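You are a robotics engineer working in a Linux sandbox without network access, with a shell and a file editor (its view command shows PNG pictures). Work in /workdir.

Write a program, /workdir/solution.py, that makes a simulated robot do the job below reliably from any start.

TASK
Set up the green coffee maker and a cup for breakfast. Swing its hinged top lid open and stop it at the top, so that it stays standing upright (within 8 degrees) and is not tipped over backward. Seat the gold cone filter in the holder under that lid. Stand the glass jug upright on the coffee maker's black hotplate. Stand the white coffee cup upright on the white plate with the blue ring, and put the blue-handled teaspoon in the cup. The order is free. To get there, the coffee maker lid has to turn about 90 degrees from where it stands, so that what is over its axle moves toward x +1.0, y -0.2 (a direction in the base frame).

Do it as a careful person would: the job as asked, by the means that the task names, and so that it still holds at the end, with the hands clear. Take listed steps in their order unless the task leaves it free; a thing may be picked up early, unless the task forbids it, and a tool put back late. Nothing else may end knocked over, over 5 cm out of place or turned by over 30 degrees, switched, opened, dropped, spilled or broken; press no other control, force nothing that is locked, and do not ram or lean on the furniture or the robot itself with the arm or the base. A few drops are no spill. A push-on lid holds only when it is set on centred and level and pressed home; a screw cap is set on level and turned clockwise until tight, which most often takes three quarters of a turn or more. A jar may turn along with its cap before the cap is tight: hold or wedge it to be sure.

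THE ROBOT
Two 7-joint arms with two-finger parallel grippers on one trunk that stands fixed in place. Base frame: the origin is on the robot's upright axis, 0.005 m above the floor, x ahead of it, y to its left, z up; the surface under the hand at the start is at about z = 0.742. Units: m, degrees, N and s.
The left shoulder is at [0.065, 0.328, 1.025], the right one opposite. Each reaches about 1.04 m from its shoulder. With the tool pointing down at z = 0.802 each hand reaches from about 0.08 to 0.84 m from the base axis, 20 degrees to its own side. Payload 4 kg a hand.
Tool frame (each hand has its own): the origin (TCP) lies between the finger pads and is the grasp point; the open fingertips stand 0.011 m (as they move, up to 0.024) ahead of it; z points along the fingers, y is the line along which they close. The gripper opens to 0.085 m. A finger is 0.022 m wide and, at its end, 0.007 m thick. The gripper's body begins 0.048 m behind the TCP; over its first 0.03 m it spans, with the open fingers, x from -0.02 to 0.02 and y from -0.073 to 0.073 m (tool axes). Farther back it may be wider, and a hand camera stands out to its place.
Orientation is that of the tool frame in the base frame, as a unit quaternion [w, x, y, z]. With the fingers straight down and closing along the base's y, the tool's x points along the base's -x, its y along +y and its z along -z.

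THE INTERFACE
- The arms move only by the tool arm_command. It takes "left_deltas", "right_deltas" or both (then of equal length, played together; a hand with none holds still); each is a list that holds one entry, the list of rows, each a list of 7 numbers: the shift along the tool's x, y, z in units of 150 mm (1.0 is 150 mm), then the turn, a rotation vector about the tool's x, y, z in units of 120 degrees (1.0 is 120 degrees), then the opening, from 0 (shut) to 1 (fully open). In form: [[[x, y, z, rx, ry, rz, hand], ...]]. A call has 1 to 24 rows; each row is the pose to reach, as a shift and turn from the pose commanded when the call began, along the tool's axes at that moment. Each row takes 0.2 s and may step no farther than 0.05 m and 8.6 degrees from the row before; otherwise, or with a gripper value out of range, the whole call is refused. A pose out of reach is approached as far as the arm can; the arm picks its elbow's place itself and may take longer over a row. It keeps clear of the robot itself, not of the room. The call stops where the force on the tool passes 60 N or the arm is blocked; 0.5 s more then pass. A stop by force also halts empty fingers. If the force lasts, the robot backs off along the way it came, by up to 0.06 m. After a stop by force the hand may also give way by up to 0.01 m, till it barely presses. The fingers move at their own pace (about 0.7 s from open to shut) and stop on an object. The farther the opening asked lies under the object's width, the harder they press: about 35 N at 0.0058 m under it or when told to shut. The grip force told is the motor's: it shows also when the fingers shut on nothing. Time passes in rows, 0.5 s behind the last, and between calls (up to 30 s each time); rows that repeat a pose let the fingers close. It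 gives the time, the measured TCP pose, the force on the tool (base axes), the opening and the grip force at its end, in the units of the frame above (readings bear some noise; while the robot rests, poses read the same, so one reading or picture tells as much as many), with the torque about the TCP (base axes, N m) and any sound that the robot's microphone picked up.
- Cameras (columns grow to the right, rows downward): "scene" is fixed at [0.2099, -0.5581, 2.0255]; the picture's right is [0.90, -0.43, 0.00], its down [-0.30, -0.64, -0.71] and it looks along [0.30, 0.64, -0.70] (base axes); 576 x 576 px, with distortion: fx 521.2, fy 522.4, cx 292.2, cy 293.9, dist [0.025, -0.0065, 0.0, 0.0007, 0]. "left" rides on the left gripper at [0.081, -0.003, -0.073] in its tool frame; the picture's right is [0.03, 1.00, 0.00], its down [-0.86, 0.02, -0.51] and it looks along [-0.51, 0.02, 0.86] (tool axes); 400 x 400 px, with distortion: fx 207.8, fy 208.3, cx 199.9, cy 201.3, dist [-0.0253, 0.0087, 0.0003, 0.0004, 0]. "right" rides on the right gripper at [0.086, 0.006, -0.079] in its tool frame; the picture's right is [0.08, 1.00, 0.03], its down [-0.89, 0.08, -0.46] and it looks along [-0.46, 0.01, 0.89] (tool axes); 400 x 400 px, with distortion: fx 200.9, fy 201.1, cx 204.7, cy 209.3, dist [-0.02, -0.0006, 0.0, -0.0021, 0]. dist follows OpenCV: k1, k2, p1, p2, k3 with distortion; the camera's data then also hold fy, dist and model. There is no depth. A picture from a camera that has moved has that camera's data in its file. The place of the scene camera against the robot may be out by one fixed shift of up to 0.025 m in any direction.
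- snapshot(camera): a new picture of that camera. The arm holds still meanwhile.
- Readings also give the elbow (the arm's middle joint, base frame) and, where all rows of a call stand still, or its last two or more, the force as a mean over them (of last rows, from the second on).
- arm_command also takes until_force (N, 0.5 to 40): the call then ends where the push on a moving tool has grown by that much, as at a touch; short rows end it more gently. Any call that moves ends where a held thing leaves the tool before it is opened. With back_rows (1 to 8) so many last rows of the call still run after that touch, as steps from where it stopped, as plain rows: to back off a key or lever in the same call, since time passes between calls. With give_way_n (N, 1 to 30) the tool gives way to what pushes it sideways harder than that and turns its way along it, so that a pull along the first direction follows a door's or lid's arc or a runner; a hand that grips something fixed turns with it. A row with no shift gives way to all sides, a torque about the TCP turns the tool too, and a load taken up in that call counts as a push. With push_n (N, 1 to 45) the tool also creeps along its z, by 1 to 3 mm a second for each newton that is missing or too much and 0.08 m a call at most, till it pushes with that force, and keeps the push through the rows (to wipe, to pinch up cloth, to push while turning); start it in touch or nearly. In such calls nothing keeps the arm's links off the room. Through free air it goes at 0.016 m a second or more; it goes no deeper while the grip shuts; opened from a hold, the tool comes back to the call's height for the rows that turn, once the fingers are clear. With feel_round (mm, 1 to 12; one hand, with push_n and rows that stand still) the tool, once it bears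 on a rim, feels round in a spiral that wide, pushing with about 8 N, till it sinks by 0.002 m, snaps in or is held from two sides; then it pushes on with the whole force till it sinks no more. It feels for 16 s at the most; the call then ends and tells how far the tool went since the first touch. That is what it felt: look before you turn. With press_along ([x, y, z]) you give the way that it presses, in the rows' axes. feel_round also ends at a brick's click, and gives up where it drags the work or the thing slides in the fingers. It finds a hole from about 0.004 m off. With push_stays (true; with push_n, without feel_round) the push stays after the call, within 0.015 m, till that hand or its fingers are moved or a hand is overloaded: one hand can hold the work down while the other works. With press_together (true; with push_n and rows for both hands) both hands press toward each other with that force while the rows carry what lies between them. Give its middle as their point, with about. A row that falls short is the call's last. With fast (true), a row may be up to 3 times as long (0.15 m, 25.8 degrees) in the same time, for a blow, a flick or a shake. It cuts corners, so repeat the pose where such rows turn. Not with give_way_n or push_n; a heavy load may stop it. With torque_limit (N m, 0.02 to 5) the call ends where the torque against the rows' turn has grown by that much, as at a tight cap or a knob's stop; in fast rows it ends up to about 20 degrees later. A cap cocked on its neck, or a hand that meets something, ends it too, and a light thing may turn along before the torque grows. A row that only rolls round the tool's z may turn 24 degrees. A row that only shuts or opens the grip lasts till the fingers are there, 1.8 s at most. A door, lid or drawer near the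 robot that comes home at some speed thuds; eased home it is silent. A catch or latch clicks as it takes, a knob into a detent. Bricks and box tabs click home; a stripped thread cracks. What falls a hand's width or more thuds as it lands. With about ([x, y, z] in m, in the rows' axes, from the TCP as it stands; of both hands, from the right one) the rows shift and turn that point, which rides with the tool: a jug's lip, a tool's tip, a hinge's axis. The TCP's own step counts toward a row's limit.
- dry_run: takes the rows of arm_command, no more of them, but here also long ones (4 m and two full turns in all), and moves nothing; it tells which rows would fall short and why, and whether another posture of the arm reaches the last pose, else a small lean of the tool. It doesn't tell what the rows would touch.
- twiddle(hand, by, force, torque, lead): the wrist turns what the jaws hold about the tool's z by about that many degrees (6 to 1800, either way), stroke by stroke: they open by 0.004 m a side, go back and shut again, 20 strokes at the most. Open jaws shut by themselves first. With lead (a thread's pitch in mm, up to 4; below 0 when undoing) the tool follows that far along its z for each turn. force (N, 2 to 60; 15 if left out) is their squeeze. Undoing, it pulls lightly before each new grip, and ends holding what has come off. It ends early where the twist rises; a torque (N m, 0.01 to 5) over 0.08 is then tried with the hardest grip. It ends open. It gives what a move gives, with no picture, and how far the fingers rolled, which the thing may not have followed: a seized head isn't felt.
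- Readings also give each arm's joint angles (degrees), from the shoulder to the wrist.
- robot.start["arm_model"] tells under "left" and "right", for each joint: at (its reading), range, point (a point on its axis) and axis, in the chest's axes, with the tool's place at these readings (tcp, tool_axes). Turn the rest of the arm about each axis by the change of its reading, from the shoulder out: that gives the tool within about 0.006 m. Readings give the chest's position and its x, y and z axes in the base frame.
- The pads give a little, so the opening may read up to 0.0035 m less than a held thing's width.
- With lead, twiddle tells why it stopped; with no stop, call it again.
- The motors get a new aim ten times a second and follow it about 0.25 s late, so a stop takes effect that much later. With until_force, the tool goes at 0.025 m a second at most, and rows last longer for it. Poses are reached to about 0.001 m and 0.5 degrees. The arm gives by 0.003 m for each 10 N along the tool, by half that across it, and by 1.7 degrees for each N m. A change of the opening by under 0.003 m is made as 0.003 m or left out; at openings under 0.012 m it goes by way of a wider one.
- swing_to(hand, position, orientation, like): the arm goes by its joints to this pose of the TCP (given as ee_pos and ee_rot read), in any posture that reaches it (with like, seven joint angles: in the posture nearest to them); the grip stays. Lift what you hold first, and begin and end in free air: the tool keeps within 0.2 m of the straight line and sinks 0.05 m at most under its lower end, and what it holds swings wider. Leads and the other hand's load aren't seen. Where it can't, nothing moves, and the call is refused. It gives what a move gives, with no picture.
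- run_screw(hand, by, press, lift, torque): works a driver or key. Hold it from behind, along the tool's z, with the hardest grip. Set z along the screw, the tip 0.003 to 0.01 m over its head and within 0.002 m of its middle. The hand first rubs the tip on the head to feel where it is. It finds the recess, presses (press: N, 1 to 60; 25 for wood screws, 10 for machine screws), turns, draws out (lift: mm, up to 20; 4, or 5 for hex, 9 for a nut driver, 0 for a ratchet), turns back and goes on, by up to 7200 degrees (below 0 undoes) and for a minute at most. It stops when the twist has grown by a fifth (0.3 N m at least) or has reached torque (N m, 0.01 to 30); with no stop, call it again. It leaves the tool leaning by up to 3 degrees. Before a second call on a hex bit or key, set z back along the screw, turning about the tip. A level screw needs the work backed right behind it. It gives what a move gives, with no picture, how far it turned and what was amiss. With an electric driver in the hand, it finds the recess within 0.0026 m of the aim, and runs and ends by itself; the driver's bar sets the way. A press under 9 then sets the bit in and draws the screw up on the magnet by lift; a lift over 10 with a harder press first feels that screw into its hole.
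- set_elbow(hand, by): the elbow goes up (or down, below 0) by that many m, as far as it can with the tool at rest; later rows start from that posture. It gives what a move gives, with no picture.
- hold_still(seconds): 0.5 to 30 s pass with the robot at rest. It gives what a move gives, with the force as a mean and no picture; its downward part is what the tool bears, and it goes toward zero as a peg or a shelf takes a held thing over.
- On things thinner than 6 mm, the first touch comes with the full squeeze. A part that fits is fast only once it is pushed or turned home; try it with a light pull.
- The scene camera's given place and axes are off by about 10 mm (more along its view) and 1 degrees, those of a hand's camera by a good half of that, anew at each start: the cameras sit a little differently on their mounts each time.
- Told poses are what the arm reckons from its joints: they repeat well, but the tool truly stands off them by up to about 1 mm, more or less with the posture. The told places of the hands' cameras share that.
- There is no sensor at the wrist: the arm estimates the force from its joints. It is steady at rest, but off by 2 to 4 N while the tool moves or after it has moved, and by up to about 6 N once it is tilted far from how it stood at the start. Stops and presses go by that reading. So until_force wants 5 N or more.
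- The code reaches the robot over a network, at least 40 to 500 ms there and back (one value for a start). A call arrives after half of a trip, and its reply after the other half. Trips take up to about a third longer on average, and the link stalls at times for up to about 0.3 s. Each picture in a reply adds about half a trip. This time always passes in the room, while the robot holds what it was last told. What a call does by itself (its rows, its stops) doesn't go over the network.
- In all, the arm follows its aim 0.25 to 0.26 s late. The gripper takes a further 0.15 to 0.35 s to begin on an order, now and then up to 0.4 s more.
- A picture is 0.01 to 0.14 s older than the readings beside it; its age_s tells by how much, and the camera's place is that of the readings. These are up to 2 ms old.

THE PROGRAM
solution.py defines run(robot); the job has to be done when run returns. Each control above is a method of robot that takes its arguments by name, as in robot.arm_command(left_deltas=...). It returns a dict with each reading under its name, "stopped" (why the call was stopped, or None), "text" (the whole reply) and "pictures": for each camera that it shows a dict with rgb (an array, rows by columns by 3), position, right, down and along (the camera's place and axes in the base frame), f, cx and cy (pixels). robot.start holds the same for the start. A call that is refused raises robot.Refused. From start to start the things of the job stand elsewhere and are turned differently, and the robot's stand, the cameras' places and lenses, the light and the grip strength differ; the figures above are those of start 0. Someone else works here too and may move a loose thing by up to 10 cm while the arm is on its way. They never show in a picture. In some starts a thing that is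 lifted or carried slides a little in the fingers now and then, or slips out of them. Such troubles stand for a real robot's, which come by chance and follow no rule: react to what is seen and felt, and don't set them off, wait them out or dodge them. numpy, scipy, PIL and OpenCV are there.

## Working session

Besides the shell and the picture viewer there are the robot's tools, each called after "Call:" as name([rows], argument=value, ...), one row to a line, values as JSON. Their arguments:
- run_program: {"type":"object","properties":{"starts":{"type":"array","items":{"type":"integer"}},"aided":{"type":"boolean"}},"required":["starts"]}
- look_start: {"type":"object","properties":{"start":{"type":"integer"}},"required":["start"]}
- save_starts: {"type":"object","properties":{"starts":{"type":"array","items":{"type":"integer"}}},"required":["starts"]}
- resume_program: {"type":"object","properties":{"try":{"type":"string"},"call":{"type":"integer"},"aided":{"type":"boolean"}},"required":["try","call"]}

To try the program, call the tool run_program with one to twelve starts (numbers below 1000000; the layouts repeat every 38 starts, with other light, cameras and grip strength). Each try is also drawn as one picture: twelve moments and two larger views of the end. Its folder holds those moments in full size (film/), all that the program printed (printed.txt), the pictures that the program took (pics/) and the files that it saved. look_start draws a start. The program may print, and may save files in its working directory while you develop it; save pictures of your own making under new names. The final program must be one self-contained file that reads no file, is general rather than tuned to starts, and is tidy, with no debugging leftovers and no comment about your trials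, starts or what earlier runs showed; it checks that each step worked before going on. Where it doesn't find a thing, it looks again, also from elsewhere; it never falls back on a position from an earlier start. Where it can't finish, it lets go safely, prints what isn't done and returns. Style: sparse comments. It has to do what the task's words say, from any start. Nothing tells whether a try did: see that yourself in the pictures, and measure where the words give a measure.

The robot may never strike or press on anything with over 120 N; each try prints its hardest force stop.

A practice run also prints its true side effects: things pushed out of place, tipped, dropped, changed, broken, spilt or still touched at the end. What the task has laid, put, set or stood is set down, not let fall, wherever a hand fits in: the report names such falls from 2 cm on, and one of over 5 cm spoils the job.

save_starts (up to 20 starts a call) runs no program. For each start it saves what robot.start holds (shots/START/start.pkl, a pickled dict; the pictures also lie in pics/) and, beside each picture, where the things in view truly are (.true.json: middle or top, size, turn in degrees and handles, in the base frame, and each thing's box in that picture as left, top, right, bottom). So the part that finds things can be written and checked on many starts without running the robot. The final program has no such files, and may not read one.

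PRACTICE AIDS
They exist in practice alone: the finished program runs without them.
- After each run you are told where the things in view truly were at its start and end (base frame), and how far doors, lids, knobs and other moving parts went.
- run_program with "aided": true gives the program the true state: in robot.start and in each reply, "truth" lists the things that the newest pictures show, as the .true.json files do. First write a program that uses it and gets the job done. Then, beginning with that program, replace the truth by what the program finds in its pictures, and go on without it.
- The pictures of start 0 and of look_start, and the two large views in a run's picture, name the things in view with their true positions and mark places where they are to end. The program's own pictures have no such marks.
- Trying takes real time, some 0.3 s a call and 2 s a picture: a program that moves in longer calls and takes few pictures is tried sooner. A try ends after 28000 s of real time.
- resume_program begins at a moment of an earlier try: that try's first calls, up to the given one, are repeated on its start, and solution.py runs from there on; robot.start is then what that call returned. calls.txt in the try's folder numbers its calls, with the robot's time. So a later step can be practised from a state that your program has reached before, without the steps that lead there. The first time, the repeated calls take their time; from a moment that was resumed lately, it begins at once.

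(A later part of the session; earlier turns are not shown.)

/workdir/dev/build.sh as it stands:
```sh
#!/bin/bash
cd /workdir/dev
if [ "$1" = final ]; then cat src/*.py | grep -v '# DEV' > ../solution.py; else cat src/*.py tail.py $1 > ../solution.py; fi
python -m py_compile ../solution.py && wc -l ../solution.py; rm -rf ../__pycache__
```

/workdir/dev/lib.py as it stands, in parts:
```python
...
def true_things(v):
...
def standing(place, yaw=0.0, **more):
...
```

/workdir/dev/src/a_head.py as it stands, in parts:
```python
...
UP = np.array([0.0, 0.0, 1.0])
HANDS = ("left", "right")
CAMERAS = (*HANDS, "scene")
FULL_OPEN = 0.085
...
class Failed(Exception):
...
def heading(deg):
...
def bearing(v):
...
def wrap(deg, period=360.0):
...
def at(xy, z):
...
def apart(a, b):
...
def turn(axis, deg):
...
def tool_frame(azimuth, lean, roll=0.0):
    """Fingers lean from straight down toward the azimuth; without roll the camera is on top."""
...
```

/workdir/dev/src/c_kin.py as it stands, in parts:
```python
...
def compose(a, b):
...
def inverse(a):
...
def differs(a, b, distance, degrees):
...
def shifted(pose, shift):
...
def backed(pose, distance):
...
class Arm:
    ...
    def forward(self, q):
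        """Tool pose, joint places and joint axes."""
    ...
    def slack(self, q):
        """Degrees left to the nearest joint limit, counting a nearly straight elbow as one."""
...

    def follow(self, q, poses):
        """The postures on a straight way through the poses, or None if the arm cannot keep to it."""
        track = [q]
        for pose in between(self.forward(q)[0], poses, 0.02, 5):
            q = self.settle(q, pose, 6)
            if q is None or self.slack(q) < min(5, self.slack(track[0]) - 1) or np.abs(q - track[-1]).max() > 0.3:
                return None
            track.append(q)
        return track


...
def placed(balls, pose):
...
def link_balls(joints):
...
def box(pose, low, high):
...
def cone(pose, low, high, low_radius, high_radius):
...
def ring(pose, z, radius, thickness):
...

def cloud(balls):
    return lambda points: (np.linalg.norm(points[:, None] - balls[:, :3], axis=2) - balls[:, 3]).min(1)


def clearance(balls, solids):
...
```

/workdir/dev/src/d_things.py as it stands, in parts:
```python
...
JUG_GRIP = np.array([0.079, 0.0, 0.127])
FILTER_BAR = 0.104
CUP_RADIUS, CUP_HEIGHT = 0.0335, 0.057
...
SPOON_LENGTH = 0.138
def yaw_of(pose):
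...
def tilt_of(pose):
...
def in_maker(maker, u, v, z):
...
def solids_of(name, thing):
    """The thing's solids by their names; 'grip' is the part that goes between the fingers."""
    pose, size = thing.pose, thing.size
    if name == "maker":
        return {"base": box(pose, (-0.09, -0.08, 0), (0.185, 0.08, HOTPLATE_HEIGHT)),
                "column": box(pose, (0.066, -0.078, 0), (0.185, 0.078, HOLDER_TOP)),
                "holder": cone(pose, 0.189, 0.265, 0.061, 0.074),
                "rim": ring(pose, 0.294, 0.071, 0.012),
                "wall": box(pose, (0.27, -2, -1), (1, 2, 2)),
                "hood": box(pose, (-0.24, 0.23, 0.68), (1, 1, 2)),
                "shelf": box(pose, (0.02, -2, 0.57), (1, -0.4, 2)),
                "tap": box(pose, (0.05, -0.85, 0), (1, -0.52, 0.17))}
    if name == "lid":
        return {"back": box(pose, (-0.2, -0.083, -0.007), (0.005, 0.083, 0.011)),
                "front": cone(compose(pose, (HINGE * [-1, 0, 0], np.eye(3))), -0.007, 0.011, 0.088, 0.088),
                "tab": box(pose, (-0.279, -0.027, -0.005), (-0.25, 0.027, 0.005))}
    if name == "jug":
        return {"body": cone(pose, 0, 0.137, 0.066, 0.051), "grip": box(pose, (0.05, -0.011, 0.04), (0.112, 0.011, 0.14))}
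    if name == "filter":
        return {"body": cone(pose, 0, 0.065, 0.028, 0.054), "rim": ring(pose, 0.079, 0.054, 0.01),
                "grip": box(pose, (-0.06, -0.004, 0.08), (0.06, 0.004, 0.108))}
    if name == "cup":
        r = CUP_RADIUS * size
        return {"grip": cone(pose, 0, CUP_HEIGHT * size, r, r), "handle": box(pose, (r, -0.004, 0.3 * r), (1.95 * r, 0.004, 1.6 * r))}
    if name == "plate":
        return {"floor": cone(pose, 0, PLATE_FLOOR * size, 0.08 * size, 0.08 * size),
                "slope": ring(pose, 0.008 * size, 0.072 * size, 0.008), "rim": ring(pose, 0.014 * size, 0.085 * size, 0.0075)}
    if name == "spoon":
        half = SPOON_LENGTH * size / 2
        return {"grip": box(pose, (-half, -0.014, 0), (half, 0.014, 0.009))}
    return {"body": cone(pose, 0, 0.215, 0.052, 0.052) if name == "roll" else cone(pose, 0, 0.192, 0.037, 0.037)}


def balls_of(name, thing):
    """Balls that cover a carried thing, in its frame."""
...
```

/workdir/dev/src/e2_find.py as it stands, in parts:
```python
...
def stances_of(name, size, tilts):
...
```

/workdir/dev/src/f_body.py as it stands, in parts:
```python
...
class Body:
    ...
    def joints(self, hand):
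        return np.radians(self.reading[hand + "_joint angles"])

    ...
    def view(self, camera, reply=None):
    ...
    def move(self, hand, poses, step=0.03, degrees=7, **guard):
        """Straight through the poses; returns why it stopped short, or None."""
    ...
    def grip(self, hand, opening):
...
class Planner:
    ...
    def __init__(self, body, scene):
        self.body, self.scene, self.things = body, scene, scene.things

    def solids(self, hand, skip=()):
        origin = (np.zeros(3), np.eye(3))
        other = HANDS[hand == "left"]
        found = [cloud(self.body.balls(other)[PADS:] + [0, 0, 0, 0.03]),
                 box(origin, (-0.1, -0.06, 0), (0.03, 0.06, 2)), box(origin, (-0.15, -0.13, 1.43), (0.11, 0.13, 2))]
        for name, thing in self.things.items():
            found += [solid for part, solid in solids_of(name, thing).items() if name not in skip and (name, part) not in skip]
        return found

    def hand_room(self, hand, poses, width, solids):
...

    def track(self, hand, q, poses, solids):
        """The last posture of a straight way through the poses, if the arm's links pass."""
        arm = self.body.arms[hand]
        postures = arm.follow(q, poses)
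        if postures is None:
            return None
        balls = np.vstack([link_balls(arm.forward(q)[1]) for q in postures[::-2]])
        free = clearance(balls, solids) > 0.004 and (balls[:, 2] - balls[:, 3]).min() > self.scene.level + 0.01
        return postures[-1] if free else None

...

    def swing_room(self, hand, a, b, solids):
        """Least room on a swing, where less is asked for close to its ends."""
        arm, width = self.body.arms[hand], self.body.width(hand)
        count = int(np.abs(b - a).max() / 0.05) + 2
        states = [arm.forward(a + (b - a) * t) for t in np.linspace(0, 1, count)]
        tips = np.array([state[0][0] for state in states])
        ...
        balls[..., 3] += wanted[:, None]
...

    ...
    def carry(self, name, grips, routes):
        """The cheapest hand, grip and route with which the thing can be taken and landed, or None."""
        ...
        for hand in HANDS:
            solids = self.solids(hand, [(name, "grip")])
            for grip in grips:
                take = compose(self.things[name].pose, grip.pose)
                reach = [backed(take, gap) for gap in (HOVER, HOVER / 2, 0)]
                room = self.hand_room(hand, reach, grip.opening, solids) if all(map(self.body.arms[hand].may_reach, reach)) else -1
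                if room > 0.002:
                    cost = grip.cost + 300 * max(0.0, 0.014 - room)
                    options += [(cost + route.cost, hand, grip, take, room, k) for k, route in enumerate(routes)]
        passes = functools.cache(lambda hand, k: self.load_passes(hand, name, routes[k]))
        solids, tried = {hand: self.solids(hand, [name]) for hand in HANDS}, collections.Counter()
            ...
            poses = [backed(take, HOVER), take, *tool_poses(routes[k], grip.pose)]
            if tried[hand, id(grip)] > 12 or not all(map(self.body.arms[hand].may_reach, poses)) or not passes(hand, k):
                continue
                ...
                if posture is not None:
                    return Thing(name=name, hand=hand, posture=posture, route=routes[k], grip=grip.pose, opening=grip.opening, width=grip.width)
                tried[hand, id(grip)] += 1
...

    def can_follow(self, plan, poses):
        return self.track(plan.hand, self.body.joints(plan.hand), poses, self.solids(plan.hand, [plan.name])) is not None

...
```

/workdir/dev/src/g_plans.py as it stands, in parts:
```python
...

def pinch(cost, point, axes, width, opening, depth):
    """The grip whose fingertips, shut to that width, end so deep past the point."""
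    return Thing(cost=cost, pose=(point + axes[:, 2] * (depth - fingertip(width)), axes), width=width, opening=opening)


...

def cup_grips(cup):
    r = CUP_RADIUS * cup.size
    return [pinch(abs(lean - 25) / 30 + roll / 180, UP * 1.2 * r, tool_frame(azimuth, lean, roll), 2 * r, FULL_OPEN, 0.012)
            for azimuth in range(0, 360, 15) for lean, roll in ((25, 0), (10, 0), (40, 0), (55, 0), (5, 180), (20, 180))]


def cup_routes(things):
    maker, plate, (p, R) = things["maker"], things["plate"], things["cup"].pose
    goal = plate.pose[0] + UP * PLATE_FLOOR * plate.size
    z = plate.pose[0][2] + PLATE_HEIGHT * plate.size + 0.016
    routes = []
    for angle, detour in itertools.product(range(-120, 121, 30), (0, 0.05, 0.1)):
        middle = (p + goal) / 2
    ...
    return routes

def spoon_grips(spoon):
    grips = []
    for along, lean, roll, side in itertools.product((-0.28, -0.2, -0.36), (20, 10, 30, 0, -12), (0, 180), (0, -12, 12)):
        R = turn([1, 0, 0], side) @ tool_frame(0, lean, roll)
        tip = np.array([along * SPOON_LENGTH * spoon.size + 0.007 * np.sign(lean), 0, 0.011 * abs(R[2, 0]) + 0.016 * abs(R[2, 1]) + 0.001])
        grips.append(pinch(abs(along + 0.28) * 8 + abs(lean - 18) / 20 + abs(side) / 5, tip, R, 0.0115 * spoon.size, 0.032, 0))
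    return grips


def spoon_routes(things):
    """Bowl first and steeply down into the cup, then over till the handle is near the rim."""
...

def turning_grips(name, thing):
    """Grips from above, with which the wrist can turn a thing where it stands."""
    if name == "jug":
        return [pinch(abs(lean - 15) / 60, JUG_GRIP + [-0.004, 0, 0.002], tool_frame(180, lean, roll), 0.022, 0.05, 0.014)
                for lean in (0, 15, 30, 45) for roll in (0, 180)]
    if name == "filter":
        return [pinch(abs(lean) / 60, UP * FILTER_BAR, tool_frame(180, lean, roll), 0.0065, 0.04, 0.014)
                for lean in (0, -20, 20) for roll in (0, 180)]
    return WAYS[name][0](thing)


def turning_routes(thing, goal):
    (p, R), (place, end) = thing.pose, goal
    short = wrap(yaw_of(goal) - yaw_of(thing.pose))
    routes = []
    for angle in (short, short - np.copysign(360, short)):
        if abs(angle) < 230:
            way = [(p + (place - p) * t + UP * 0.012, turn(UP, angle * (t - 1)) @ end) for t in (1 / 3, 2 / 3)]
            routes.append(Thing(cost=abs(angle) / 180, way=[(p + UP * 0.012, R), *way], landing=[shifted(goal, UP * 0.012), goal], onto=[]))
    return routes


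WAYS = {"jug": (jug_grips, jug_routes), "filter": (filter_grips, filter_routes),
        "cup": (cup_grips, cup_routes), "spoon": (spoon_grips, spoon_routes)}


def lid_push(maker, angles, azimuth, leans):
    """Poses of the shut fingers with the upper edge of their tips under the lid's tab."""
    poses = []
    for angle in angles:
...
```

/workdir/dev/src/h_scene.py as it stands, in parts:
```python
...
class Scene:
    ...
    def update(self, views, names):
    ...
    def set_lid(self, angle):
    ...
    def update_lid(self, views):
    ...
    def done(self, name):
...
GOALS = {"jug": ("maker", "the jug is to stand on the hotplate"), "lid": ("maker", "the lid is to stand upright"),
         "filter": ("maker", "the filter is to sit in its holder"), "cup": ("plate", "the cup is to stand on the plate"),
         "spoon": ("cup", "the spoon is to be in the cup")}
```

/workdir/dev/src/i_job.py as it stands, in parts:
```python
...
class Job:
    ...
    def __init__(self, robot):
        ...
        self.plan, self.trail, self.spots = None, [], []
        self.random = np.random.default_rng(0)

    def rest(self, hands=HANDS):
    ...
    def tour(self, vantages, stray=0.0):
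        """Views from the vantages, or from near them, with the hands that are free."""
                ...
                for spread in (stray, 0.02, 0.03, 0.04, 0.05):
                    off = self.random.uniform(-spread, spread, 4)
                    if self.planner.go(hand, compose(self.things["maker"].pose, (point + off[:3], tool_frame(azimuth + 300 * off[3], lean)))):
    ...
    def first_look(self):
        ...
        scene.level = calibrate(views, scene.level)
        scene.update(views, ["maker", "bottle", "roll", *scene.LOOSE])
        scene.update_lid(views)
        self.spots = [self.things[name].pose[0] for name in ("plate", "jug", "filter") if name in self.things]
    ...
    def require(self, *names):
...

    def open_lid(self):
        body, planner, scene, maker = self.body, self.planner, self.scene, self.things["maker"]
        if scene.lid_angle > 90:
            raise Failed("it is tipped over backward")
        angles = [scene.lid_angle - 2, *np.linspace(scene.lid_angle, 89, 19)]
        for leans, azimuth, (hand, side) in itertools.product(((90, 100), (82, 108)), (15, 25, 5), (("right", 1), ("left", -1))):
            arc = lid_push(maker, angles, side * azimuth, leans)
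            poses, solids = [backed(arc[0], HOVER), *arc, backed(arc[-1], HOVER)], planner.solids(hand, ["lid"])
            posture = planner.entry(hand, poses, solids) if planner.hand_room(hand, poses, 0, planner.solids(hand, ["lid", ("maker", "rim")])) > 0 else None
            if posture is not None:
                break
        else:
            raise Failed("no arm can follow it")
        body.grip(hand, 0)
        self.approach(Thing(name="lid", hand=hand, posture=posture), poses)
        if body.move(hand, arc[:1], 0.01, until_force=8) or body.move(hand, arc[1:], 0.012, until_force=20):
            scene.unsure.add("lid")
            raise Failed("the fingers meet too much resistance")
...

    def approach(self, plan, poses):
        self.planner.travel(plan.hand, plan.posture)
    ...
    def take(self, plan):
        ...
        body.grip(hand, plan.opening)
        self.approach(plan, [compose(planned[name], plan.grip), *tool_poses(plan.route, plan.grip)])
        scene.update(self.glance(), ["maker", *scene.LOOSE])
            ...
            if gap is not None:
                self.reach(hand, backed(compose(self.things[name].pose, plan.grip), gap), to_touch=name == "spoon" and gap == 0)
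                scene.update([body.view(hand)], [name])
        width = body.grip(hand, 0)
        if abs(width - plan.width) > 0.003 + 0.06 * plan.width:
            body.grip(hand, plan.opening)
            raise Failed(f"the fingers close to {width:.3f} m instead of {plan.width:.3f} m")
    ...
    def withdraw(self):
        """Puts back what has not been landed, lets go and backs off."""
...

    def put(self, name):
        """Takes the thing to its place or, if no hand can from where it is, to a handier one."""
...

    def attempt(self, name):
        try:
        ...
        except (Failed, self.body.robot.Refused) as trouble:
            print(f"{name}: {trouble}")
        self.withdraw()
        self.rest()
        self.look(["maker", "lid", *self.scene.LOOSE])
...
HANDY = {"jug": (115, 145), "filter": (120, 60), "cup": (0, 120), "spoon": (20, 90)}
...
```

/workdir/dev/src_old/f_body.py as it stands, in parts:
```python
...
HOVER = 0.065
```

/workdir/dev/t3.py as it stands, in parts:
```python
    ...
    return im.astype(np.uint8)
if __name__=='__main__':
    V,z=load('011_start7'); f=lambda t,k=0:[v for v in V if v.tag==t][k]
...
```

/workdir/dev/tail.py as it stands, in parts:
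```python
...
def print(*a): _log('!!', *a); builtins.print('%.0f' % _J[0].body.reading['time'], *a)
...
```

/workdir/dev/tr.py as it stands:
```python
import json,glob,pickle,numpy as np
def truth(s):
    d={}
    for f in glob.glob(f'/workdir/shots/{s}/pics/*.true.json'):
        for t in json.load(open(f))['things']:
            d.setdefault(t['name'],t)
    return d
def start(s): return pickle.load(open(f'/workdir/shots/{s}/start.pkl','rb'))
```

```bash
cd /workdir/dev && python - <<'E'
p='src/c_kin.py'; s=open(p).read()
s=s.replace('''    def follow(self, q, poses):
        """The postures on a straight way through the poses, or None if the arm cannot keep to it."""''','''    def follow(self, q, poses, spare):
        """The postures on a straight way through the poses, or None if it leaves less than the spare degrees."""''')
s=s.replace("self.slack(q) < min(5, self.slack(track[0]) - 1)","self.slack(q) < spare")
open(p,'w').write(s)
p='src/f_body.py'; s=open(p).read()
a=s.index("    def track("); b=s.index("    def swing_room(")
s=s[:a]+'''    def passes(self, hand, q, poses, solids, margin):
        """Whether the arm can go straight through the poses; plans are made with a margin of 1."""
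        arm = self.body.arms[hand]
        postures = arm.follow(q, poses, 1 + 8 * margin)
        if postures is None:
            return False
        balls = np.vstack([link_balls(arm.forward(q)[1]) for q in postures[::-2]])
        return min(clearance(balls, solids), (balls[:, 2] - balls[:, 3]).min() - self.scene.level) > 0.012 * margin - 0.004

    def entry(self, hand, poses, solids):
        """A posture at the first pose from which the arm can follow the others."""
        for q in self.body.arms[hand].postures(poses[0], self.body.joints(hand)):
            if self.passes(hand, q, poses[1:], solids, 1):
                return q
        return None

'''+s[b:]
s=s.replace("return self.track(plan.hand, self.body.joints(plan.hand), poses, self.solids(plan.hand, [plan.name])) is not None","return self.passes(plan.hand, self.body.joints(plan.hand), poses, self.solids(plan.hand, [plan.name]), 0)")
s=s.replace("passes = functools.cache(","is_open = functools.cache(").replace("or not passes(hand, k)","or not is_open(hand, k)")
s=s.replace('''        self.body, self.scene, self.things = body, scene, scene.things
''','''        self.body, self.scene, self.things = body, scene, scene.things
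        self.random, self.failures = np.random.default_rng(0), collections.Counter()

    def whim(self, name):
        """A cost that leads to other plans once the same step has failed repeatedly."""
        return self.random.uniform(0, max(self.failures[name] - 1, 0) * 1.5)
''')
s=s.replace("cost = grip.cost + 300 * max(0.0, 0.014 - room)","cost = grip.cost + 300 * max(0.0, 0.014 - room) + self.whim(name)")
s=s.replace('''    def can_follow(self''','''    def lift_lid(self):
        """The cheapest way to get the fingers under the lid's tab and raise it upright, or None."""
        angles = [self.scene.lid_angle - 2, *np.linspace(self.scene.lid_angle, 89, 19)]
        options = list(itertools.product(((90, 100), (82, 108)), (15, 25, 5), (("right", 1), ("left", -1))))
        for leans, azimuth, (hand, side) in sorted(options, key=lambda option: options.index(option) / 3 + self.whim("lid")):
            arc = lid_push(self.things["maker"], angles, side * azimuth, leans)
            poses = [backed(arc[0], HOVER), *arc, backed(arc[-1], HOVER)]
            if self.hand_room(hand, poses, 0, self.solids(hand, ["lid", ("maker", "rim")])) > 0:
                posture = self.entry(hand, poses, self.solids(hand, ["lid"]))
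                if posture is not None:
                    return Thing(name="lid", hand=hand, posture=posture, arc=arc, angle=angles[-1])
        return None

    def can_follow(self''')
open(p,'w').write(s)
p='src/i_job.py'; s=open(p).read()
a=s.index("    def open_lid("); b=s.index("    def approach(")
s=s[:a]+'''    def open_lid(self):
        body, scene = self.body, self.scene
        if scene.lid_angle > 90:
            raise Failed("it is tipped over backward")
        plan = self.planner.lift_lid()
        if plan is None:
            raise Failed("no arm can follow it")
        body.grip(plan.hand, 0)
        self.approach(plan, plan.arc)
        scene.unsure.add("lid")
        if body.move(plan.hand, plan.arc[:1], 0.01, until_force=8) or body.move(plan.hand, plan.arc[1:], 0.012, until_force=20):
            raise Failed("the fingers meet too much resistance")
        scene.set_lid(plan.angle)
        self.withdraw()
        scene.update_lid(self.tour(self.VANTAGES[-1:]) + [body.view("scene")])

'''+s[b:]
s=s.replace("        self.random = np.random.default_rng(0)\n","").replace("self.random.uniform","self.planner.random.uniform")
s=s.replace('''        scene.update(views, ["maker", "bottle", "roll", *scene.LOOSE])
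''','''        self.things.clear()
        scene.update(views, ["maker"])
        self.require("maker")
        scene.update(views, ["bottle", "roll", *scene.LOOSE, "maker"])
''')
open(p,'w').write(s)
E
cat > sim.py <<'E'
# offline planner check on the true layouts, with a thing displaced
from lib import *
from tr import *
import time,sys
class R0:
    Refused=KeyError
    def __init__(s,i): s.start=start(i)
def setup(i,rng):
    j=Job(R0(i)); t=truth(i); th=true_things(Thing(truth=t)); j.things.update(th); m=th['maker']; j.scene.level=m.pose[0][2]; j.scene.unsure=set()
    x=t.get('kitchen roll'); j.things['roll']=standing(at(x['centre'],j.scene.level) if x else in_maker(m,.225,-.17,0),size=1)
    x=t.get('washing-up liquid cap'); j.things['bottle']=standing(at(x['centre'],j.scene.level) if x else in_maker(m,.22,-.27,0),size=1)
    for h in HANDS: j.body.reading[h+'_joint angles']=np.degrees(j.body.arms[h].postures(j.REST[h],Arm.SEEDS[1])[0])
    j.spots=[th[n].pose[0] for n in('plate','jug','filter') if n in th]
    return j
def displace(j,name,rng,tilt=0):
    t=j.things[name]; m=j.things['maker']
    load=balls_of(name,t) if name!='plate' else np.array([(*(heading(a)[:2]*.082*t.size),.012,.01) for a in range(0,360,15)]+[(*(heading(a)[:2]*.045),.012,.03) for a in range(0,360,60)])
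    S=[s for k,x in j.things.items() if k!=name for s in solids_of(k,x).values()]
    for _ in range(200):
        pose=(t.pose[0]+heading(rng.uniform(0,360))*rng.uniform(.03,.1),turn(UP,rng.uniform(-40,40))@t.pose[1])
        if tilt:
            h,R=stances_of(name,t.size,(tilt,))[rng.integers(1,25)]; pose=(pose[0]+UP*h,R@turn(UP,rng.uniform(0,360) if name=='filter' else 0 if tilt<40 else rng.choice([-62,62])))
        u,v,_=(pose[0]-m.pose[0])@m.pose[1]
        if clearance(placed(load,pose),S)>.01 and u>-.26 and -.28<v<.16: t.pose=pose; return
def play(j,names=GOALS):
    out=[]
    def transfer(plan,routes):
        take=compose(j.things[plan.name].pose,plan.grip); z=take[1][:,2]
        out.append('%s%s%d/%d'%(plan.name[0].upper(),plan.hand[0],bearing(z),np.degrees(np.arccos(-z[2])))); j.things[plan.name].pose=plan.route.landing[-1]
    j.transfer=transfer
    for rnd in range(2):
      for n in names:
        if n=='lid':
            if rnd: continue
            p=j.planner.lift_lid(); out.append('L'+(p.hand[0] if p else ' NOLID')); j.scene.set_lid(90); continue
        for _ in range(3):
            if j.scene.done(n) or (n=='spoon' and not j.scene.done('cup')): break
            try: j.put(n)
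            except Failed as e: out.append('NO-'+n); break
    return all(j.scene.done(n) for n in names),out
if __name__=='__main__':
  for i in eval(sys.argv[1]):
    for name in sys.argv[2].split(','):
      rng=np.random.default_rng(i+100*int(sys.argv[3])); j=setup(i,rng); T=time.time()
      if any(n not in j.things for n in j.scene.LOOSE): print(i,'incomplete'); break
      name,_,tilt=name.partition(':')
      if name!='none': displace(j,name,rng,int(tilt or 0))
      l=compose(inverse(j.things['maker'].pose),j.things[name].pose) if name!='none' else None
      ok,out=play(j); print(i,name,'ok' if ok else 'FAIL',' '.join(out),'%.0fs'%(time.time()-T),l and (np.round(l[0][:2],2).tolist(),round(yaw_of(l) if not tilt else bearing(l[1][:,2]))),flush=True)
E
cat > par.sh <<'E'
#!/bin/bash
export OMP_NUM_THREADS=1 OPENBLAS_NUM_THREADS=1
cd /workdir/dev; (python sim.py "range(0,38,2)" $1 $2 > s1.txt 2>&1 & python sim.py "range(1,38,2)" $1 $2 > s2.txt 2>&1; wait); cat s1.txt s2.txt > s.txt
E
chmod +x par.sh; time ./par.sh none 0; cat s.txt | sed 's/ None//'
```

```text
0 none ok Jl-35/15 Jl-65/68 Lr Fl-5/44 Cl-7/25 Sl9/19 1s
2 none ok Jl0/0 Jl-65/68 Lr Fl-79/44 Cl47/25 Sr91/20 1s
4 none ok Jr63/59 Lr Fl-89/44 Cr29/25 Sr85/19 1s
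6 none ok Jl-90/68 Lr Fl0/44 Cr-22/20 Sr62/19 1s
8 none ok Jl177/14 Jl-65/68 Lr Fr86/44 Cl20/25 Sl11/19 1s
10 none ok Jl-169/14 Jl-65/68 Lr Fr72/44 Cl-17/25 Sr0/0 1s
12 none ok Jl-77/68 Lr Fl-76/44 Cl49/25 Sr-14/19 1s
14 none ok Jl0/0 Jl-65/68 Lr Fr90/44 Cl12/40 Sr9/19 1s
16 none ok Jl-171/14 Jl-65/59 Lr Fl-86/44 Cr54/25 Sr172/10 1s
18 none FAIL Jl0/0 Jl-65/68 Lr Fl-58/44 NO-cup NO-cup 2s
20 none ok Jl-159/14 Jl-65/68 Lr Fl19/44 Cl29/25 Sr-13/19 1s
22 none ok Jl-144/14 Jl-65/68 Lr Fr76/44 Cl44/25 Sr10/19 1s
24 none ok Jl-154/14 Jl-65/59 Lr Fl-7/44 Cl-32/25 Sr30/11 1s
26 none ok Jl-81/68 Lr Fl-80/44 Cl18/25 Sr-4/11 0s
28 none FAIL Jl177/14 Jl-65/68 Lr Fl0/0 Fl-60/44 Cl7/25 NO-spoon NO-spoon 3s
30 none ok Jr27/59 Lr Fr83/44 Cr85/25 Sl14/19 1s
32 none ok Jr69/68 Lr Fl-91/44 Cr39/25 Sr-47/29 1s
34 none ok Jl0/0 Jl-65/59 Lr Fl-3/44 Cr103/25 Sr-3/19 1s
36 none ok Jl0/0 Jl-65/68 Lr Fr81/44 Cl23/25 Sr-173/10 1s
1 none ok Jl0/0 Jl-65/68 Lr Fl-87/44 Cl-27/25 Sr-19/19 1s
3 none ok Jl-162/14 Jl-65/68 Lr Fl-86/44 Cl-29/25 Sr-20/15 1s
5 none ok Jl0/0 Jl-65/68 Lr Fl-62/44 Cl-7/25 Sr111/20 1s
7 none ok Jl2/15 Jl-65/68 Lr Fl-77/44 Cl3/25 Sr100/19 2s
9 none ok Jl-166/14 Jl-65/68 Lr Fr78/44 Cr102/25 Sr0/0 1s
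11 none ok Jl-170/14 Jl-65/68 Lr Fl9/44 Cl-50/25 Sr5/16 1s
13 none ok Jl0/0 Jl-65/68 Lr Fr82/44 Cl-14/25 Sr7/19 1s
15 none ok Jl0/0 Jl-65/68 Lr Fr71/44 Cr49/25 Sr12/19 1s
17 none ok Jl0/0 Jl-65/68 Lr Fl-4/44 Cr30/25 Sr0/0 1s
19 none ok Jl0/0 Jl-65/68 Lr Fr63/44 Cl-14/25 Sr7/19 1s
21 none ok Jr95/68 Lr Fl-5/44 Cr11/25 Sr-81/10 1s
23 none ok Jl0/0 Jl-65/68 Lr Fr79/44 Cl-11/25 Sr-2/19 1s
25 none ok Jl25/15 Jl-65/68 Lr Fl-9/44 Cl12/25 Sr-7/11 2s
27 none FAIL Jl-79/68 Lr Fl-107/44 NO-cup NO-cup 2s
29 none ok Jl-76/68 Lr Fl-17/44 Cl-22/25 Sr156/10 1s
31 none ok Jl0/0 Jl-65/68 Lr Fl-6/44 Cl-28/25 Sr-7/19 1s
33 none ok Jl0/0 Jl-65/68 Lr Fr66/44 Cl6/25 Sr0/0 1s
35 none ok Jl-23/14 Jl-65/68 Lr Fl-83/44 Cl24/25 Sr40/16 1s
37 none ok Jl0/0 Jl-65/59 Lr Fr86/44 Cl12/25 Sr5/19 1s
real	0m19.406s
user	0m36.185s
sys	0m0.399s
```

```bash
cd /workdir/dev && python - <<'E'
p='src/g_plans.py'; s=open(p).read()
a=s.index("def cup_grips"); b=s.index("def cup_routes")
s=s[:a]+'''def cup_grips(cup):
    """Round the cup or, where there is no room for that, by its wall."""
    r, grips = CUP_RADIUS * cup.size, []
    for azimuth, (lean, roll) in itertools.product(range(0, 360, 15), ((25, 0), (10, 0), (40, 0), (55, 0), (5, 180), (20, 180))):
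        cost, axes = abs(lean - 25) / 30 + roll / 180, tool_frame(azimuth, lean, roll)
        grips.append(pinch(cost, UP * 1.2 * r, axes, 2 * r, min(2 * r + 0.018, FULL_OPEN), 0.012))
        if lean < 50:
            grips += [pinch(cost + 5, UP * 1.5 * r + side * 0.92 * r * axes[:, 1], axes, 0.007, 0.026, 0.008) for side in (-1, 1)]
    return grips


'''+s[b:]
a=s.index("def spoon_grips"); b=s.index("def spoon_routes")
s=s[:a]+'''def spoon_grips(spoon):
    grips = []
    for along, lean, roll, side in itertools.product((-0.28, -0.2, -0.36, -0.12, -0.42), (20, 10, 30, 0, -12, 42, -24), (0, 180), (0, -7, 7)):
        R = turn([1, 0, 0], side) @ tool_frame(0, lean, roll)
        tip = np.array([along * SPOON_LENGTH * spoon.size + 0.007 * np.sign(lean), 0, 0.011 * abs(R[2, 0]) + 0.016 * abs(R[2, 1]) + 0.001])
        grips.append(pinch(abs(along + 0.26) * 8 + abs(lean - 18) / 15 + abs(side) / 2, tip, R, 0.0115 * spoon.size, 0.024, 0))
    return grips


'''+s[b:]
open(p,'w').write(s)
E
./par.sh none 0; grep -c ok s.txt; grep FAIL s.txt; time ./par.sh jug,filter,cup,plate,spoon 0; grep -c ok s.txt; grep FAIL s.txt; awk '{for(i=1;i<=NF;i++) if($i ~ /^[0-9]+s$/ && $i+0>8) print}' s.txt
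```

```text
36
28 none FAIL Jl177/14 Jl-65/68 Lr Fl0/0 Fl-60/44 Cl7/25 NO-spoon NO-spoon 4s None
3 none FAIL Jl-162/14 Jl-65/68 Lr Fl-86/44 Cl-29/25 NO-spoon NO-spoon 2s None
180
20 jug FAIL NO-jug Lr Fl19/44 Cl29/25 Sr-13/19 NO-jug 1s ([-0.21, 0.07], -21)
28 jug FAIL Jl0/0 Jl-65/68 Lr Fl0/0 Fl-60/44 Cl7/25 NO-spoon NO-spoon 4s ([-0.2, 0.13], -7)
28 filter FAIL Jl177/14 Jl-65/68 Lr Fl1/44 Cl7/25 NO-spoon NO-spoon 2s ([-0.14, -0.26], 11)
28 cup FAIL Jl177/14 Jl-65/68 Lr Fl0/0 Fl-60/44 Cl-16/25 NO-spoon NO-spoon 4s ([0.02, -0.25], 38)
28 plate FAIL Jl177/14 Jl-65/68 Lr Fl0/0 Fl-60/44 Cl7/25 NO-spoon NO-spoon 4s ([-0.18, -0.14], -52)
3 jug FAIL Jl-137/14 Jl-65/68 Lr Fl-86/44 Cl-29/25 NO-spoon NO-spoon 2s ([-0.23, 0.13], 45)
3 filter FAIL Jl-162/14 Jl-65/68 Lr Fl-61/44 Cl-29/25 NO-spoon NO-spoon 2s ([-0.15, -0.25], -59)
3 cup FAIL Jl-162/14 Jl-65/68 Lr Fl-86/44 Cl-20/25 NO-spoon NO-spoon 2s ([0.06, -0.2], -48)
3 plate FAIL Jl-162/14 Jl-65/68 Lr Fl-86/44 Cl-29/25 NO-spoon NO-spoon 2s ([-0.24, -0.09], -99)
35 spoon FAIL Jl-23/14 Jl-65/68 Lr Fl-83/44 Cl24/25 NO-spoon NO-spoon 1s ([0.13, -0.23], -89)
real	1m47.564s
user	3m21.126s
sys	0m0.582s
```

```bash
cd /workdir/dev && cat > t14.py <<'E'
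from sim import *
for i in (3,28,35,18,27):
    j=setup(i,None); m=j.things['maker']; t=truth(i)
    print(i,'kitchen roll' in t,'washing-up liquid cap' in t,{n:(np.round(compose(inverse(m.pose),j.things[n].pose)[0][:2],3).tolist(),round(yaw_of(j.things[n].pose))) for n in('spoon','cup','roll','bottle')})
for r in RUNS:
    V,z=load(r); t=V[-1].truth; m=true_things(V[10])['maker']
    print(r,[np.round((np.array(t[k]['centre'])-m.pose[0])@m.pose[1],3)[:2].tolist() for k in('kitchen roll','washing-up liquid cap') if k in t])
E
python t14.py; python mont.py /workdir/runs/011_start28 "[5,8,9,10]" 4 480
```

```text
3 False False {'spoon': ([0.125, -0.235], -70), 'cup': ([0.021, -0.228], -75), 'roll': ([0.225, -0.17], 0), 'bottle': ([0.22, -0.27], 0)}
28 False False {'spoon': ([0.134, -0.21], -102), 'cup': ([-0.044, -0.188], 7), 'roll': ([0.225, -0.17], 0), 'bottle': ([0.22, -0.27], 0)}
35 False False {'spoon': ([0.097, -0.235], -95), 'cup': ([-0.03, -0.171], 24), 'roll': ([0.225, -0.17], 0), 'bottle': ([0.22, -0.27], 0)}
18 False False {'spoon': ([0.07, -0.276], 34), 'cup': ([0.135, -0.139], -90), 'roll': ([0.225, -0.17], 0), 'bottle': ([0.22, -0.27], 0)}
27 False True {'spoon': ([0.029, -0.275], 176), 'cup': ([0.107, -0.158], 90), 'roll': ([0.225, -0.17], 0), 'bottle': ([0.169, -0.239], 0)}
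007_start1 [[0.239, -0.147], [0.263, -0.257]]
007_start21 [[0.247, -0.168], [0.186, -0.252]]
007_start30 [[0.187, -0.16], [0.208, -0.265]]
007_start4 [[0.252, -0.141], [0.21, -0.264]]
007_start6 [[0.246, -0.166], [0.198, -0.264]]
007_start9 [[0.228, -0.142], [0.15, -0.249]]
011_start11 [[0.234, -0.16], [0.173, -0.253]]
011_start14 [[0.209, -0.168], [0.178, -0.265]]
011_start18 [[0.232, -0.17], [0.209, -0.265]]
011_start2 [[0.22, -0.149], [0.172, -0.25]]
011_start25 [[0.221, -0.165], [0.208, -0.265]]
011_start28 [[0.239, -0.135], [0.249, -0.255]]
011_start32 [[0.25, -0.141], [0.153, -0.264]]
011_start5 [[0.182, -0.152], [0.209, -0.265]]
011_start7 [[0.252, -0.2], [0.165, -0.268]]
011_start8 [[0.253, -0.177], [0.201, -0.264]]
```

View /workdir/dev/a.png

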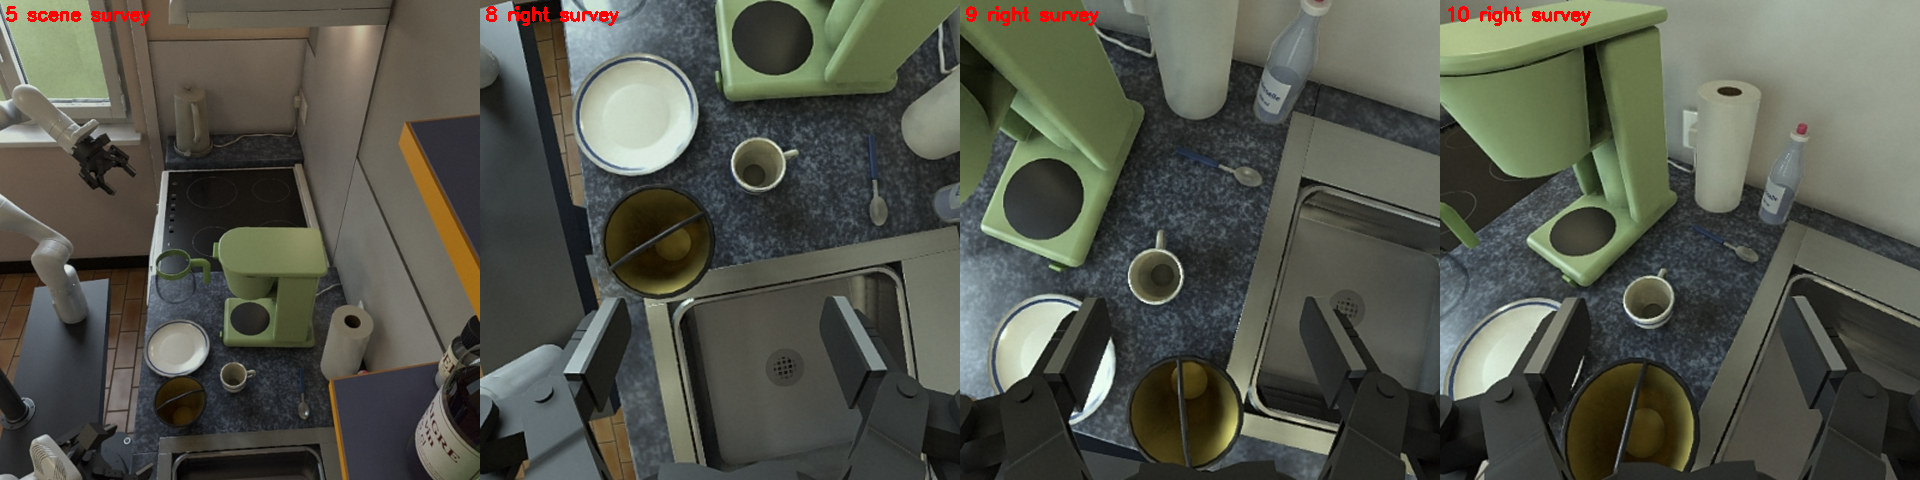

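```bash
cd /workdir/dev && python - <<'E'
p='src/g_plans.py'; s=open(p).read()
a=s.index("def cup_grips"); b=s.index("def cup_routes")
s=s[:a]+'''def wall_grips(radius, height, width):
    """Grips with one finger inside a vessel's rim."""
    grips = []
    for azimuth, lean, roll, side in itertools.product(range(0, 360, 20), (5, 25, 45, 60), (0, 180), (-1, 1)):
        axes = tool_frame(azimuth, lean, roll)
        if lean < 1200 * radius + 10:
            grips.append(pinch(5 + abs(lean - 15) / 20, UP * height + side * radius * axes[:, 1], axes, width, 0.028, 0.015))
    return grips


def cup_grips(cup):
    r = CUP_RADIUS * cup.size
    leans = (25, 0), (10, 0), (40, 0), (55, 0), (5, 180), (20, 180)
    return [pinch(abs(lean - 25) / 30 + roll / 180, UP * 1.2 * r, tool_frame(azimuth, lean, roll), 2 * r, FULL_OPEN, 0.012)
            for azimuth in range(0, 360, 15) for lean, roll in leans] + wall_grips(0.92 * r, CUP_HEIGHT * cup.size, 0.007)


'''+s[b:]
a=s.index("def spoon_grips"); b=s.index("def spoon_routes")
s=s[:a]+'''def spoon_grips(spoon, places=(-0.28, -0.2, -0.36), opening=0.026):
    grips = []
    for along, lean, roll in itertools.product(places, (20, 10, 30, 0, -12, 42, -24), (0, 180)):
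        tip = np.array([along * SPOON_LENGTH * spoon.size + 0.007 * np.sign(lean), 0, 0.011 * np.sin(np.radians(abs(lean))) + 0.001])
        grips.append(pinch(abs(along + 0.26) * 8 + abs(lean - 18) / 15, tip, tool_frame(0, lean, roll), 0.0115 * spoon.size, opening, 0))
    return grips


def swivel(spoon, angle):
    """How a spoon turns where it lies when the fingers close askew on its handle."""
    pivot, R = np.array([-0.24 * SPOON_LENGTH * spoon.size, 0, 0]), turn(UP, angle)
    return pivot - R @ pivot, R


'''+s[b:]
a=s.index("def turning_grips"); b=s.index("WAYS =")
s=s[:a]+'''def turning_grips(name, thing):
    """Grips with which the wrist can turn a thing round or stand it up."""
    if name == "jug":
        return [pinch(abs(lean - 15) / 60, JUG_GRIP + [-0.004, 0, 0.002], tool_frame(180, lean, roll), 0.022, 0.05, 0.014)
                for lean in (0, 15, 30, 45) for roll in (0, 180)] + wall_grips(0.048, 0.134, 0.007)
    if name == "filter":
        return [pinch(abs(lean) / 60, UP * FILTER_BAR, tool_frame(180, lean, roll), 0.0065, 0.04, 0.014)
                for lean in range(-60, 61, 20) for roll in (0, 180)] + wall_grips(0.057, 0.086, 0.011)
    return WAYS[name][0](thing)


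def righted(pose):
    """The axes of a thing that is stood upright by the shortest turn."""
    return turn(np.cross(pose[1][:, 2], UP) + [1e-9, 0, 0], tilt_of(pose)) @ pose[1]


def turning_routes(thing, goal):
    (p, R), (place, end) = thing.pose, goal
    lift = UP * (0.012 + tilt_of(thing.pose) / 4000)
    short = wrap(yaw_of(goal) - bearing(righted(thing.pose)[:, 0]))
    routes = []
    for angle in (short, short - np.copysign(360, short)):
        if abs(angle) < 230:
            way = [(p + (place - p) * t + lift, turn(UP, angle * (t - 1)) @ end) for t in (1 / 3, 2 / 3)]
            routes.append(Thing(cost=abs(angle) / 180, way=[(p + lift, R), *way], landing=[shifted(goal, UP * 0.012), goal], onto=[]))
    return routes


'''+s[b:]
open(p,'w').write(s)

p='src/f_body.py'; s=open(p).read()
s=s.replace("return Thing(name=name, hand=hand, posture=posture, route=routes[k], grip=grip.pose, opening=grip.opening, width=grip.width)",
"return Thing(name=name, hand=hand, posture=posture, route=routes[k], grip=grip.pose, swivel=ORIGIN,\n                                 opening=grip.opening, width=grip.width)")
s=s.replace("        origin = (np.zeros(3), np.eye(3))\n","").replace("box(origin,","box(ORIGIN,")
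open(p,'w').write(s)
p='src/a_head.py'; s=open(p).read()
s=s.replace('HANDS = (','ORIGIN = (np.zeros(3), np.eye(3))\nHANDS = (',1); open(p,'w').write(s)

p='src/i_job.py'; s=open(p).read()
a=s.index("    def put("); b=s.index("    def attempt(")
s=s[:a]+'''    def plan_from(self, name, pose, grips):
        """How the thing could be taken to its place if it stood in this pose."""
        thing = self.things[name]
        self.things[name] = Thing(pose=pose, size=thing.size)
        plan = self.planner.carry(name, grips, WAYS[name][1](self.things))
        self.things[name] = thing
        return plan

    def put(self, name):
        """Takes the thing to its place or, if no hand can from where it is, makes it handier."""
        thing, (grips, routes) = self.things[name], WAYS[name]
        plan = self.plan_from(name, thing.pose, grips(thing)) if name == "spoon" or tilt_of(thing.pose) < 20 else None
        for angle in (20, -20, 40, -40) if name == "spoon" and not plan else ():
            plan = self.plan_from(name, compose(thing.pose, swivel(thing, angle)), spoon_grips(thing, [-0.24], 0.026 + abs(angle) / 2000))
            if plan:
                plan.swivel = swivel(thing, angle)
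                break
        if plan:
            self.transfer(plan, lambda: routes(self.things))
        else:
            self.make_handy(name)

    def make_handy(self, name):
        """Stands the thing up, turns it or shifts it toward a place where something has safely stood."""
        thing = self.things[name]
        here, own = at(thing.pose[0] + 0.04 * thing.pose[1][:, 2], self.scene.level), bearing(righted(thing.pose)[:, 0])
        places = [here] + [here + (spot - here) * far / max(apart(spot, here), far) for far in (0.05, 0.12) for spot in self.spots]
        goals = [(place, turn(UP, yaw)) for yaws in (HANDY[name], (own, own + 60, own - 60)) for place in places for yaw in yaws]
        choice = None
        for goal in goals:
            plan = differs(goal, thing.pose, 0.03, 15) and self.planner.carry(name, turning_grips(name, thing), turning_routes(thing, goal))
            if plan and self.plan_from(name, goal, WAYS[name][0](thing)):
                choice = plan
                break
            choice = choice or plan
        if not choice:
            raise Failed("no hand can take it from where it is")
        self.transfer(choice, lambda: [choice.route])

'''+s[b:]
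s=s.replace('''        self.approach(plan, [compose(planned[name], plan.grip), *tool_poses''','''        entry = compose(plan.swivel, plan.grip)
        self.approach(plan, [compose(planned[name], entry), *tool_poses''')
s=s.replace("backed(compose(self.things[name].pose, plan.grip), gap)","backed(compose(self.things[name].pose, entry), gap)")
s=s.replace('''        width = body.grip(hand, 0)
''','''        width = body.grip(hand, 0)
        self.things[name].pose = compose(self.things[name].pose, plan.swivel)
''')
s=s.replace('''            print(f"{name}: {trouble}")
''','''            print(f"{name}: {trouble}")
            self.planner.failures[name] += 1
''')
open(p,'w').write(s)
E
time ./par.sh none,jug,spoon 0; grep -c ok s.txt; grep FAIL s.txt; time ./par.sh jug:34 0; grep -c ok s.txt; cut -c1-110 s.txt | sed -E 's/Lr.* S[lr][^ ]*//' | head -24
```

```text
112
20 jug FAIL NO-jug Lr Fl19/44 Cl29/25 Sr-13/19 NO-jug 16s ([-0.21, 0.07], -21)
35 spoon FAIL Jl-23/14 Jl-65/68 Lr Fl-83/44 Cl24/25 NO-spoon NO-spoon 2s ([0.13, -0.23], -89)
26
0 jug FAIL NO-jug  NO-jug 11s ([-0.23, 0.08], 24)
2 jug ok Jl-29/34 Jl-65/68  1s ([-0.23, 0.16], 148)
4 jug FAIL NO-jug  NO-jug 8s ([-0.17, 0.13], -4)
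6 jug ok Jl-60/49 Jl-65/68  1s ([-0.18, 0.08], 118)
8 jug FAIL NO-jug  NO-jug 15s ([-0.23, 0.14], -34)
10 jug ok Jr0/34 Jr59/59  7s ([-0.17, 0.11], -174)
12 jug ok Jl-75/49 Jl-65/68  1s ([-0.17, 0.1], 110)
14 jug ok Jl-60/49 Jl-65/68  2s ([-0.18, 0.06], 122)
16 jug ok Jl-60/34 Jl-65/59  2s ([-0.25, 0.08], 122)
18 jug ok Jl-75/49 Jl-65/68  3s ([-0.22, 0.02], 104)
20 jug ok Jr14/64 Jr74/68  5s ([-0.16, 0.14], -167)
22 jug ok Jl-135/34 Jl-65/68  1s ([-0.24, 0.1], 44)
24 jug ok Jl-90/49 Jl-65/68  1s ([-0.2, 0.15], 95)
26 jug ok Jl-60/49 Jl-65/68  1s ([-0.25, 0.12], 122)
28 jug FAIL NO-jug  NO-jug 10s ([-0.18, 0.15], 10)
30 jug ok Jl-90/49 Jl-65/68  2s ([-0.25, 0.06], 88)
32 jug ok Jl-75/49 Jl-65/68  2s ([-0.22, 0.05], 108)
34 jug ok Jl-90/49 Jl-65/59  1s ([-0.21, 0.08], 99)
36 jug FAIL NO-jug  NO-jug 15s ([-0.26, 0.06], 144)
1 jug FAIL NO-jug  NO-jug 16s ([-0.21, 0.13], -50)
3 jug ok Jr120/79 Jr60/68  5s ([-0.23, 0.13], -57)
5 jug ok Jl-90/49 Jl-65/68  1s ([-0.19, 0.12], 90)
7 jug ok Jl-75/49 Jl-65/68  1s ([-0.23, 0.16], 108)
9 jug FAIL NO-jug  NO-jug 16s ([-0.2, 0.14], 168)
real	1m20.831s
user	2m26.730s
sys	0m0.481s

real	1m54.295s
user	3m19.723s
sys	0m0.280s
```

```bash
cd /workdir/dev && python - <<'E'
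p='src/d_things.py'; s=open(p).read()
s=s.replace('''    """The thing's solids by their names; 'grip' is the part that goes between the fingers."""\n''','')
s=s.replace('''{"body": cone(pose, 0, 0.137, 0.066, 0.051), "grip":''','''{"wall": cone(pose, 0, 0.137, 0.066, 0.051), "handle":''')
s=s.replace('''{"body": cone(pose, 0, 0.065, 0.028, 0.054), "rim": ring(pose, 0.079, 0.054, 0.01),
                "grip":''','''{"wall": joined(cone(pose, 0, 0.065, 0.028, 0.054), ring(pose, 0.079, 0.054, 0.01)),
                "handle":''')
s=s.replace('{"grip": cone','{"wall": cone').replace('{"grip": box','{"handle": box')
open(p,'w').write(s)
p='src/c_kin.py'; s=open(p).read()
s=s.replace('''def cloud(''','''def joined(a, b):
    return lambda points: np.minimum(a(points), b(points))


def cloud(''')
open(p,'w').write(s)
p='src/g_plans.py'; s=open(p).read()
s=s.replace("def pinch(cost, point, axes, width, opening, depth):",'def pinch(cost, point, axes, width, opening, depth, part="handle"):').replace("width=width, opening=opening)","width=width, opening=opening, part=part)")
s=s.replace("axes, width, 0.028, 0.015))",'axes, width, 0.028, 0.015, "wall"))').replace("FULL_OPEN, 0.012)",'FULL_OPEN, 0.012, "wall")')
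open(p,'w').write(s)
p='src/f_body.py'; s=open(p).read()
s=s.replace('''            solids = self.solids(hand, [(name, "grip")])
''','''            beside = {part: self.solids(hand, [(name, part)]) for part in ("handle", "wall")}
''').replace("self.hand_room(hand, reach, grip.opening, solids)","self.hand_room(hand, reach, grip.opening, beside[grip.part])")
open(p,'w').write(s)
E
./build.sh; time ./par.sh jug:34,jug:96,filter:68,cup:86 0; for n in jug filter cup; do echo $n $(grep -c " $n ok" s.txt) $(grep -c " $n FAIL" s.txt); done; grep FAIL s.txt | sed -E 's/Lr.* S[lr][^ ]*//' | cut -c1-100 | head -30
```

```text
1588 ../solution.py
jug 68 8
filter 38 0
cup 28 10
0 jug FAIL NO-jug  NO-jug 15s ([-0.15, 0.08], 174)
10 jug FAIL NO-jug  NO-jug 19s ([-0.17, 0.11], -174)
14 jug FAIL NO-jug  NO-jug 19s ([-0.18, 0.06], 122)
14 cup FAIL Jl0/0 Jl-65/68 Lr Fr90/44 NO-cup NO-cup 21s ([0.11, -0.19], 122)
18 cup FAIL Jl0/0 Jl-65/68 Lr Fl-58/44 NO-cup NO-cup 34s ([0.1, -0.13], -136)
22 jug FAIL NO-jug  NO-jug 16s ([-0.19, 0.15], 179)
30 cup FAIL Jr27/59 Lr Fr83/44 NO-cup NO-cup 31s ([0.07, -0.11], -137)
32 jug FAIL NO-jug  NO-jug 6s ([-0.23, 0.16], -27)
36 cup FAIL Jl0/0 Jl-65/68 Lr Fr81/44 NO-cup NO-cup 3s ([0.05, -0.12], -21)
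1 cup FAIL Jl0/0 Jl-65/68 Lr Fl-87/44 NO-cup NO-cup 3s ([0.03, -0.23], 40)
13 jug FAIL NO-jug  NO-jug 18s ([-0.25, 0.09], -170)
15 jug FAIL NO-jug  NO-jug 20s ([-0.26, 0.09], 175)
19 cup FAIL Jl0/0 Jl-65/68 Lr Fr63/44 NO-cup NO-cup 4s ([-0.01, -0.16], -36)
23 cup FAIL Jl0/0 Jl-65/68 Lr Fr79/44 NO-cup NO-cup 3s ([0.07, -0.13], -1)
27 jug FAIL NO-jug  NO-jug 2s ([-0.15, 0.15], 25)
29 cup FAIL Jl-76/68 Lr Fl-17/44 NO-cup NO-cup 23s ([0.07, -0.14], -126)
31 cup FAIL Jl0/0 Jl-65/68 Lr Fl-6/44 NO-cup NO-cup 2s ([0.06, -0.21], 18)
35 cup FAIL Jl-23/14 Jl-65/68 Lr Fl-83/44 NO-cup NO-cup 15s ([-0.01, -0.15], 105)
real	5m14.267s
user	10m22.386s
sys	0m1.605s
```

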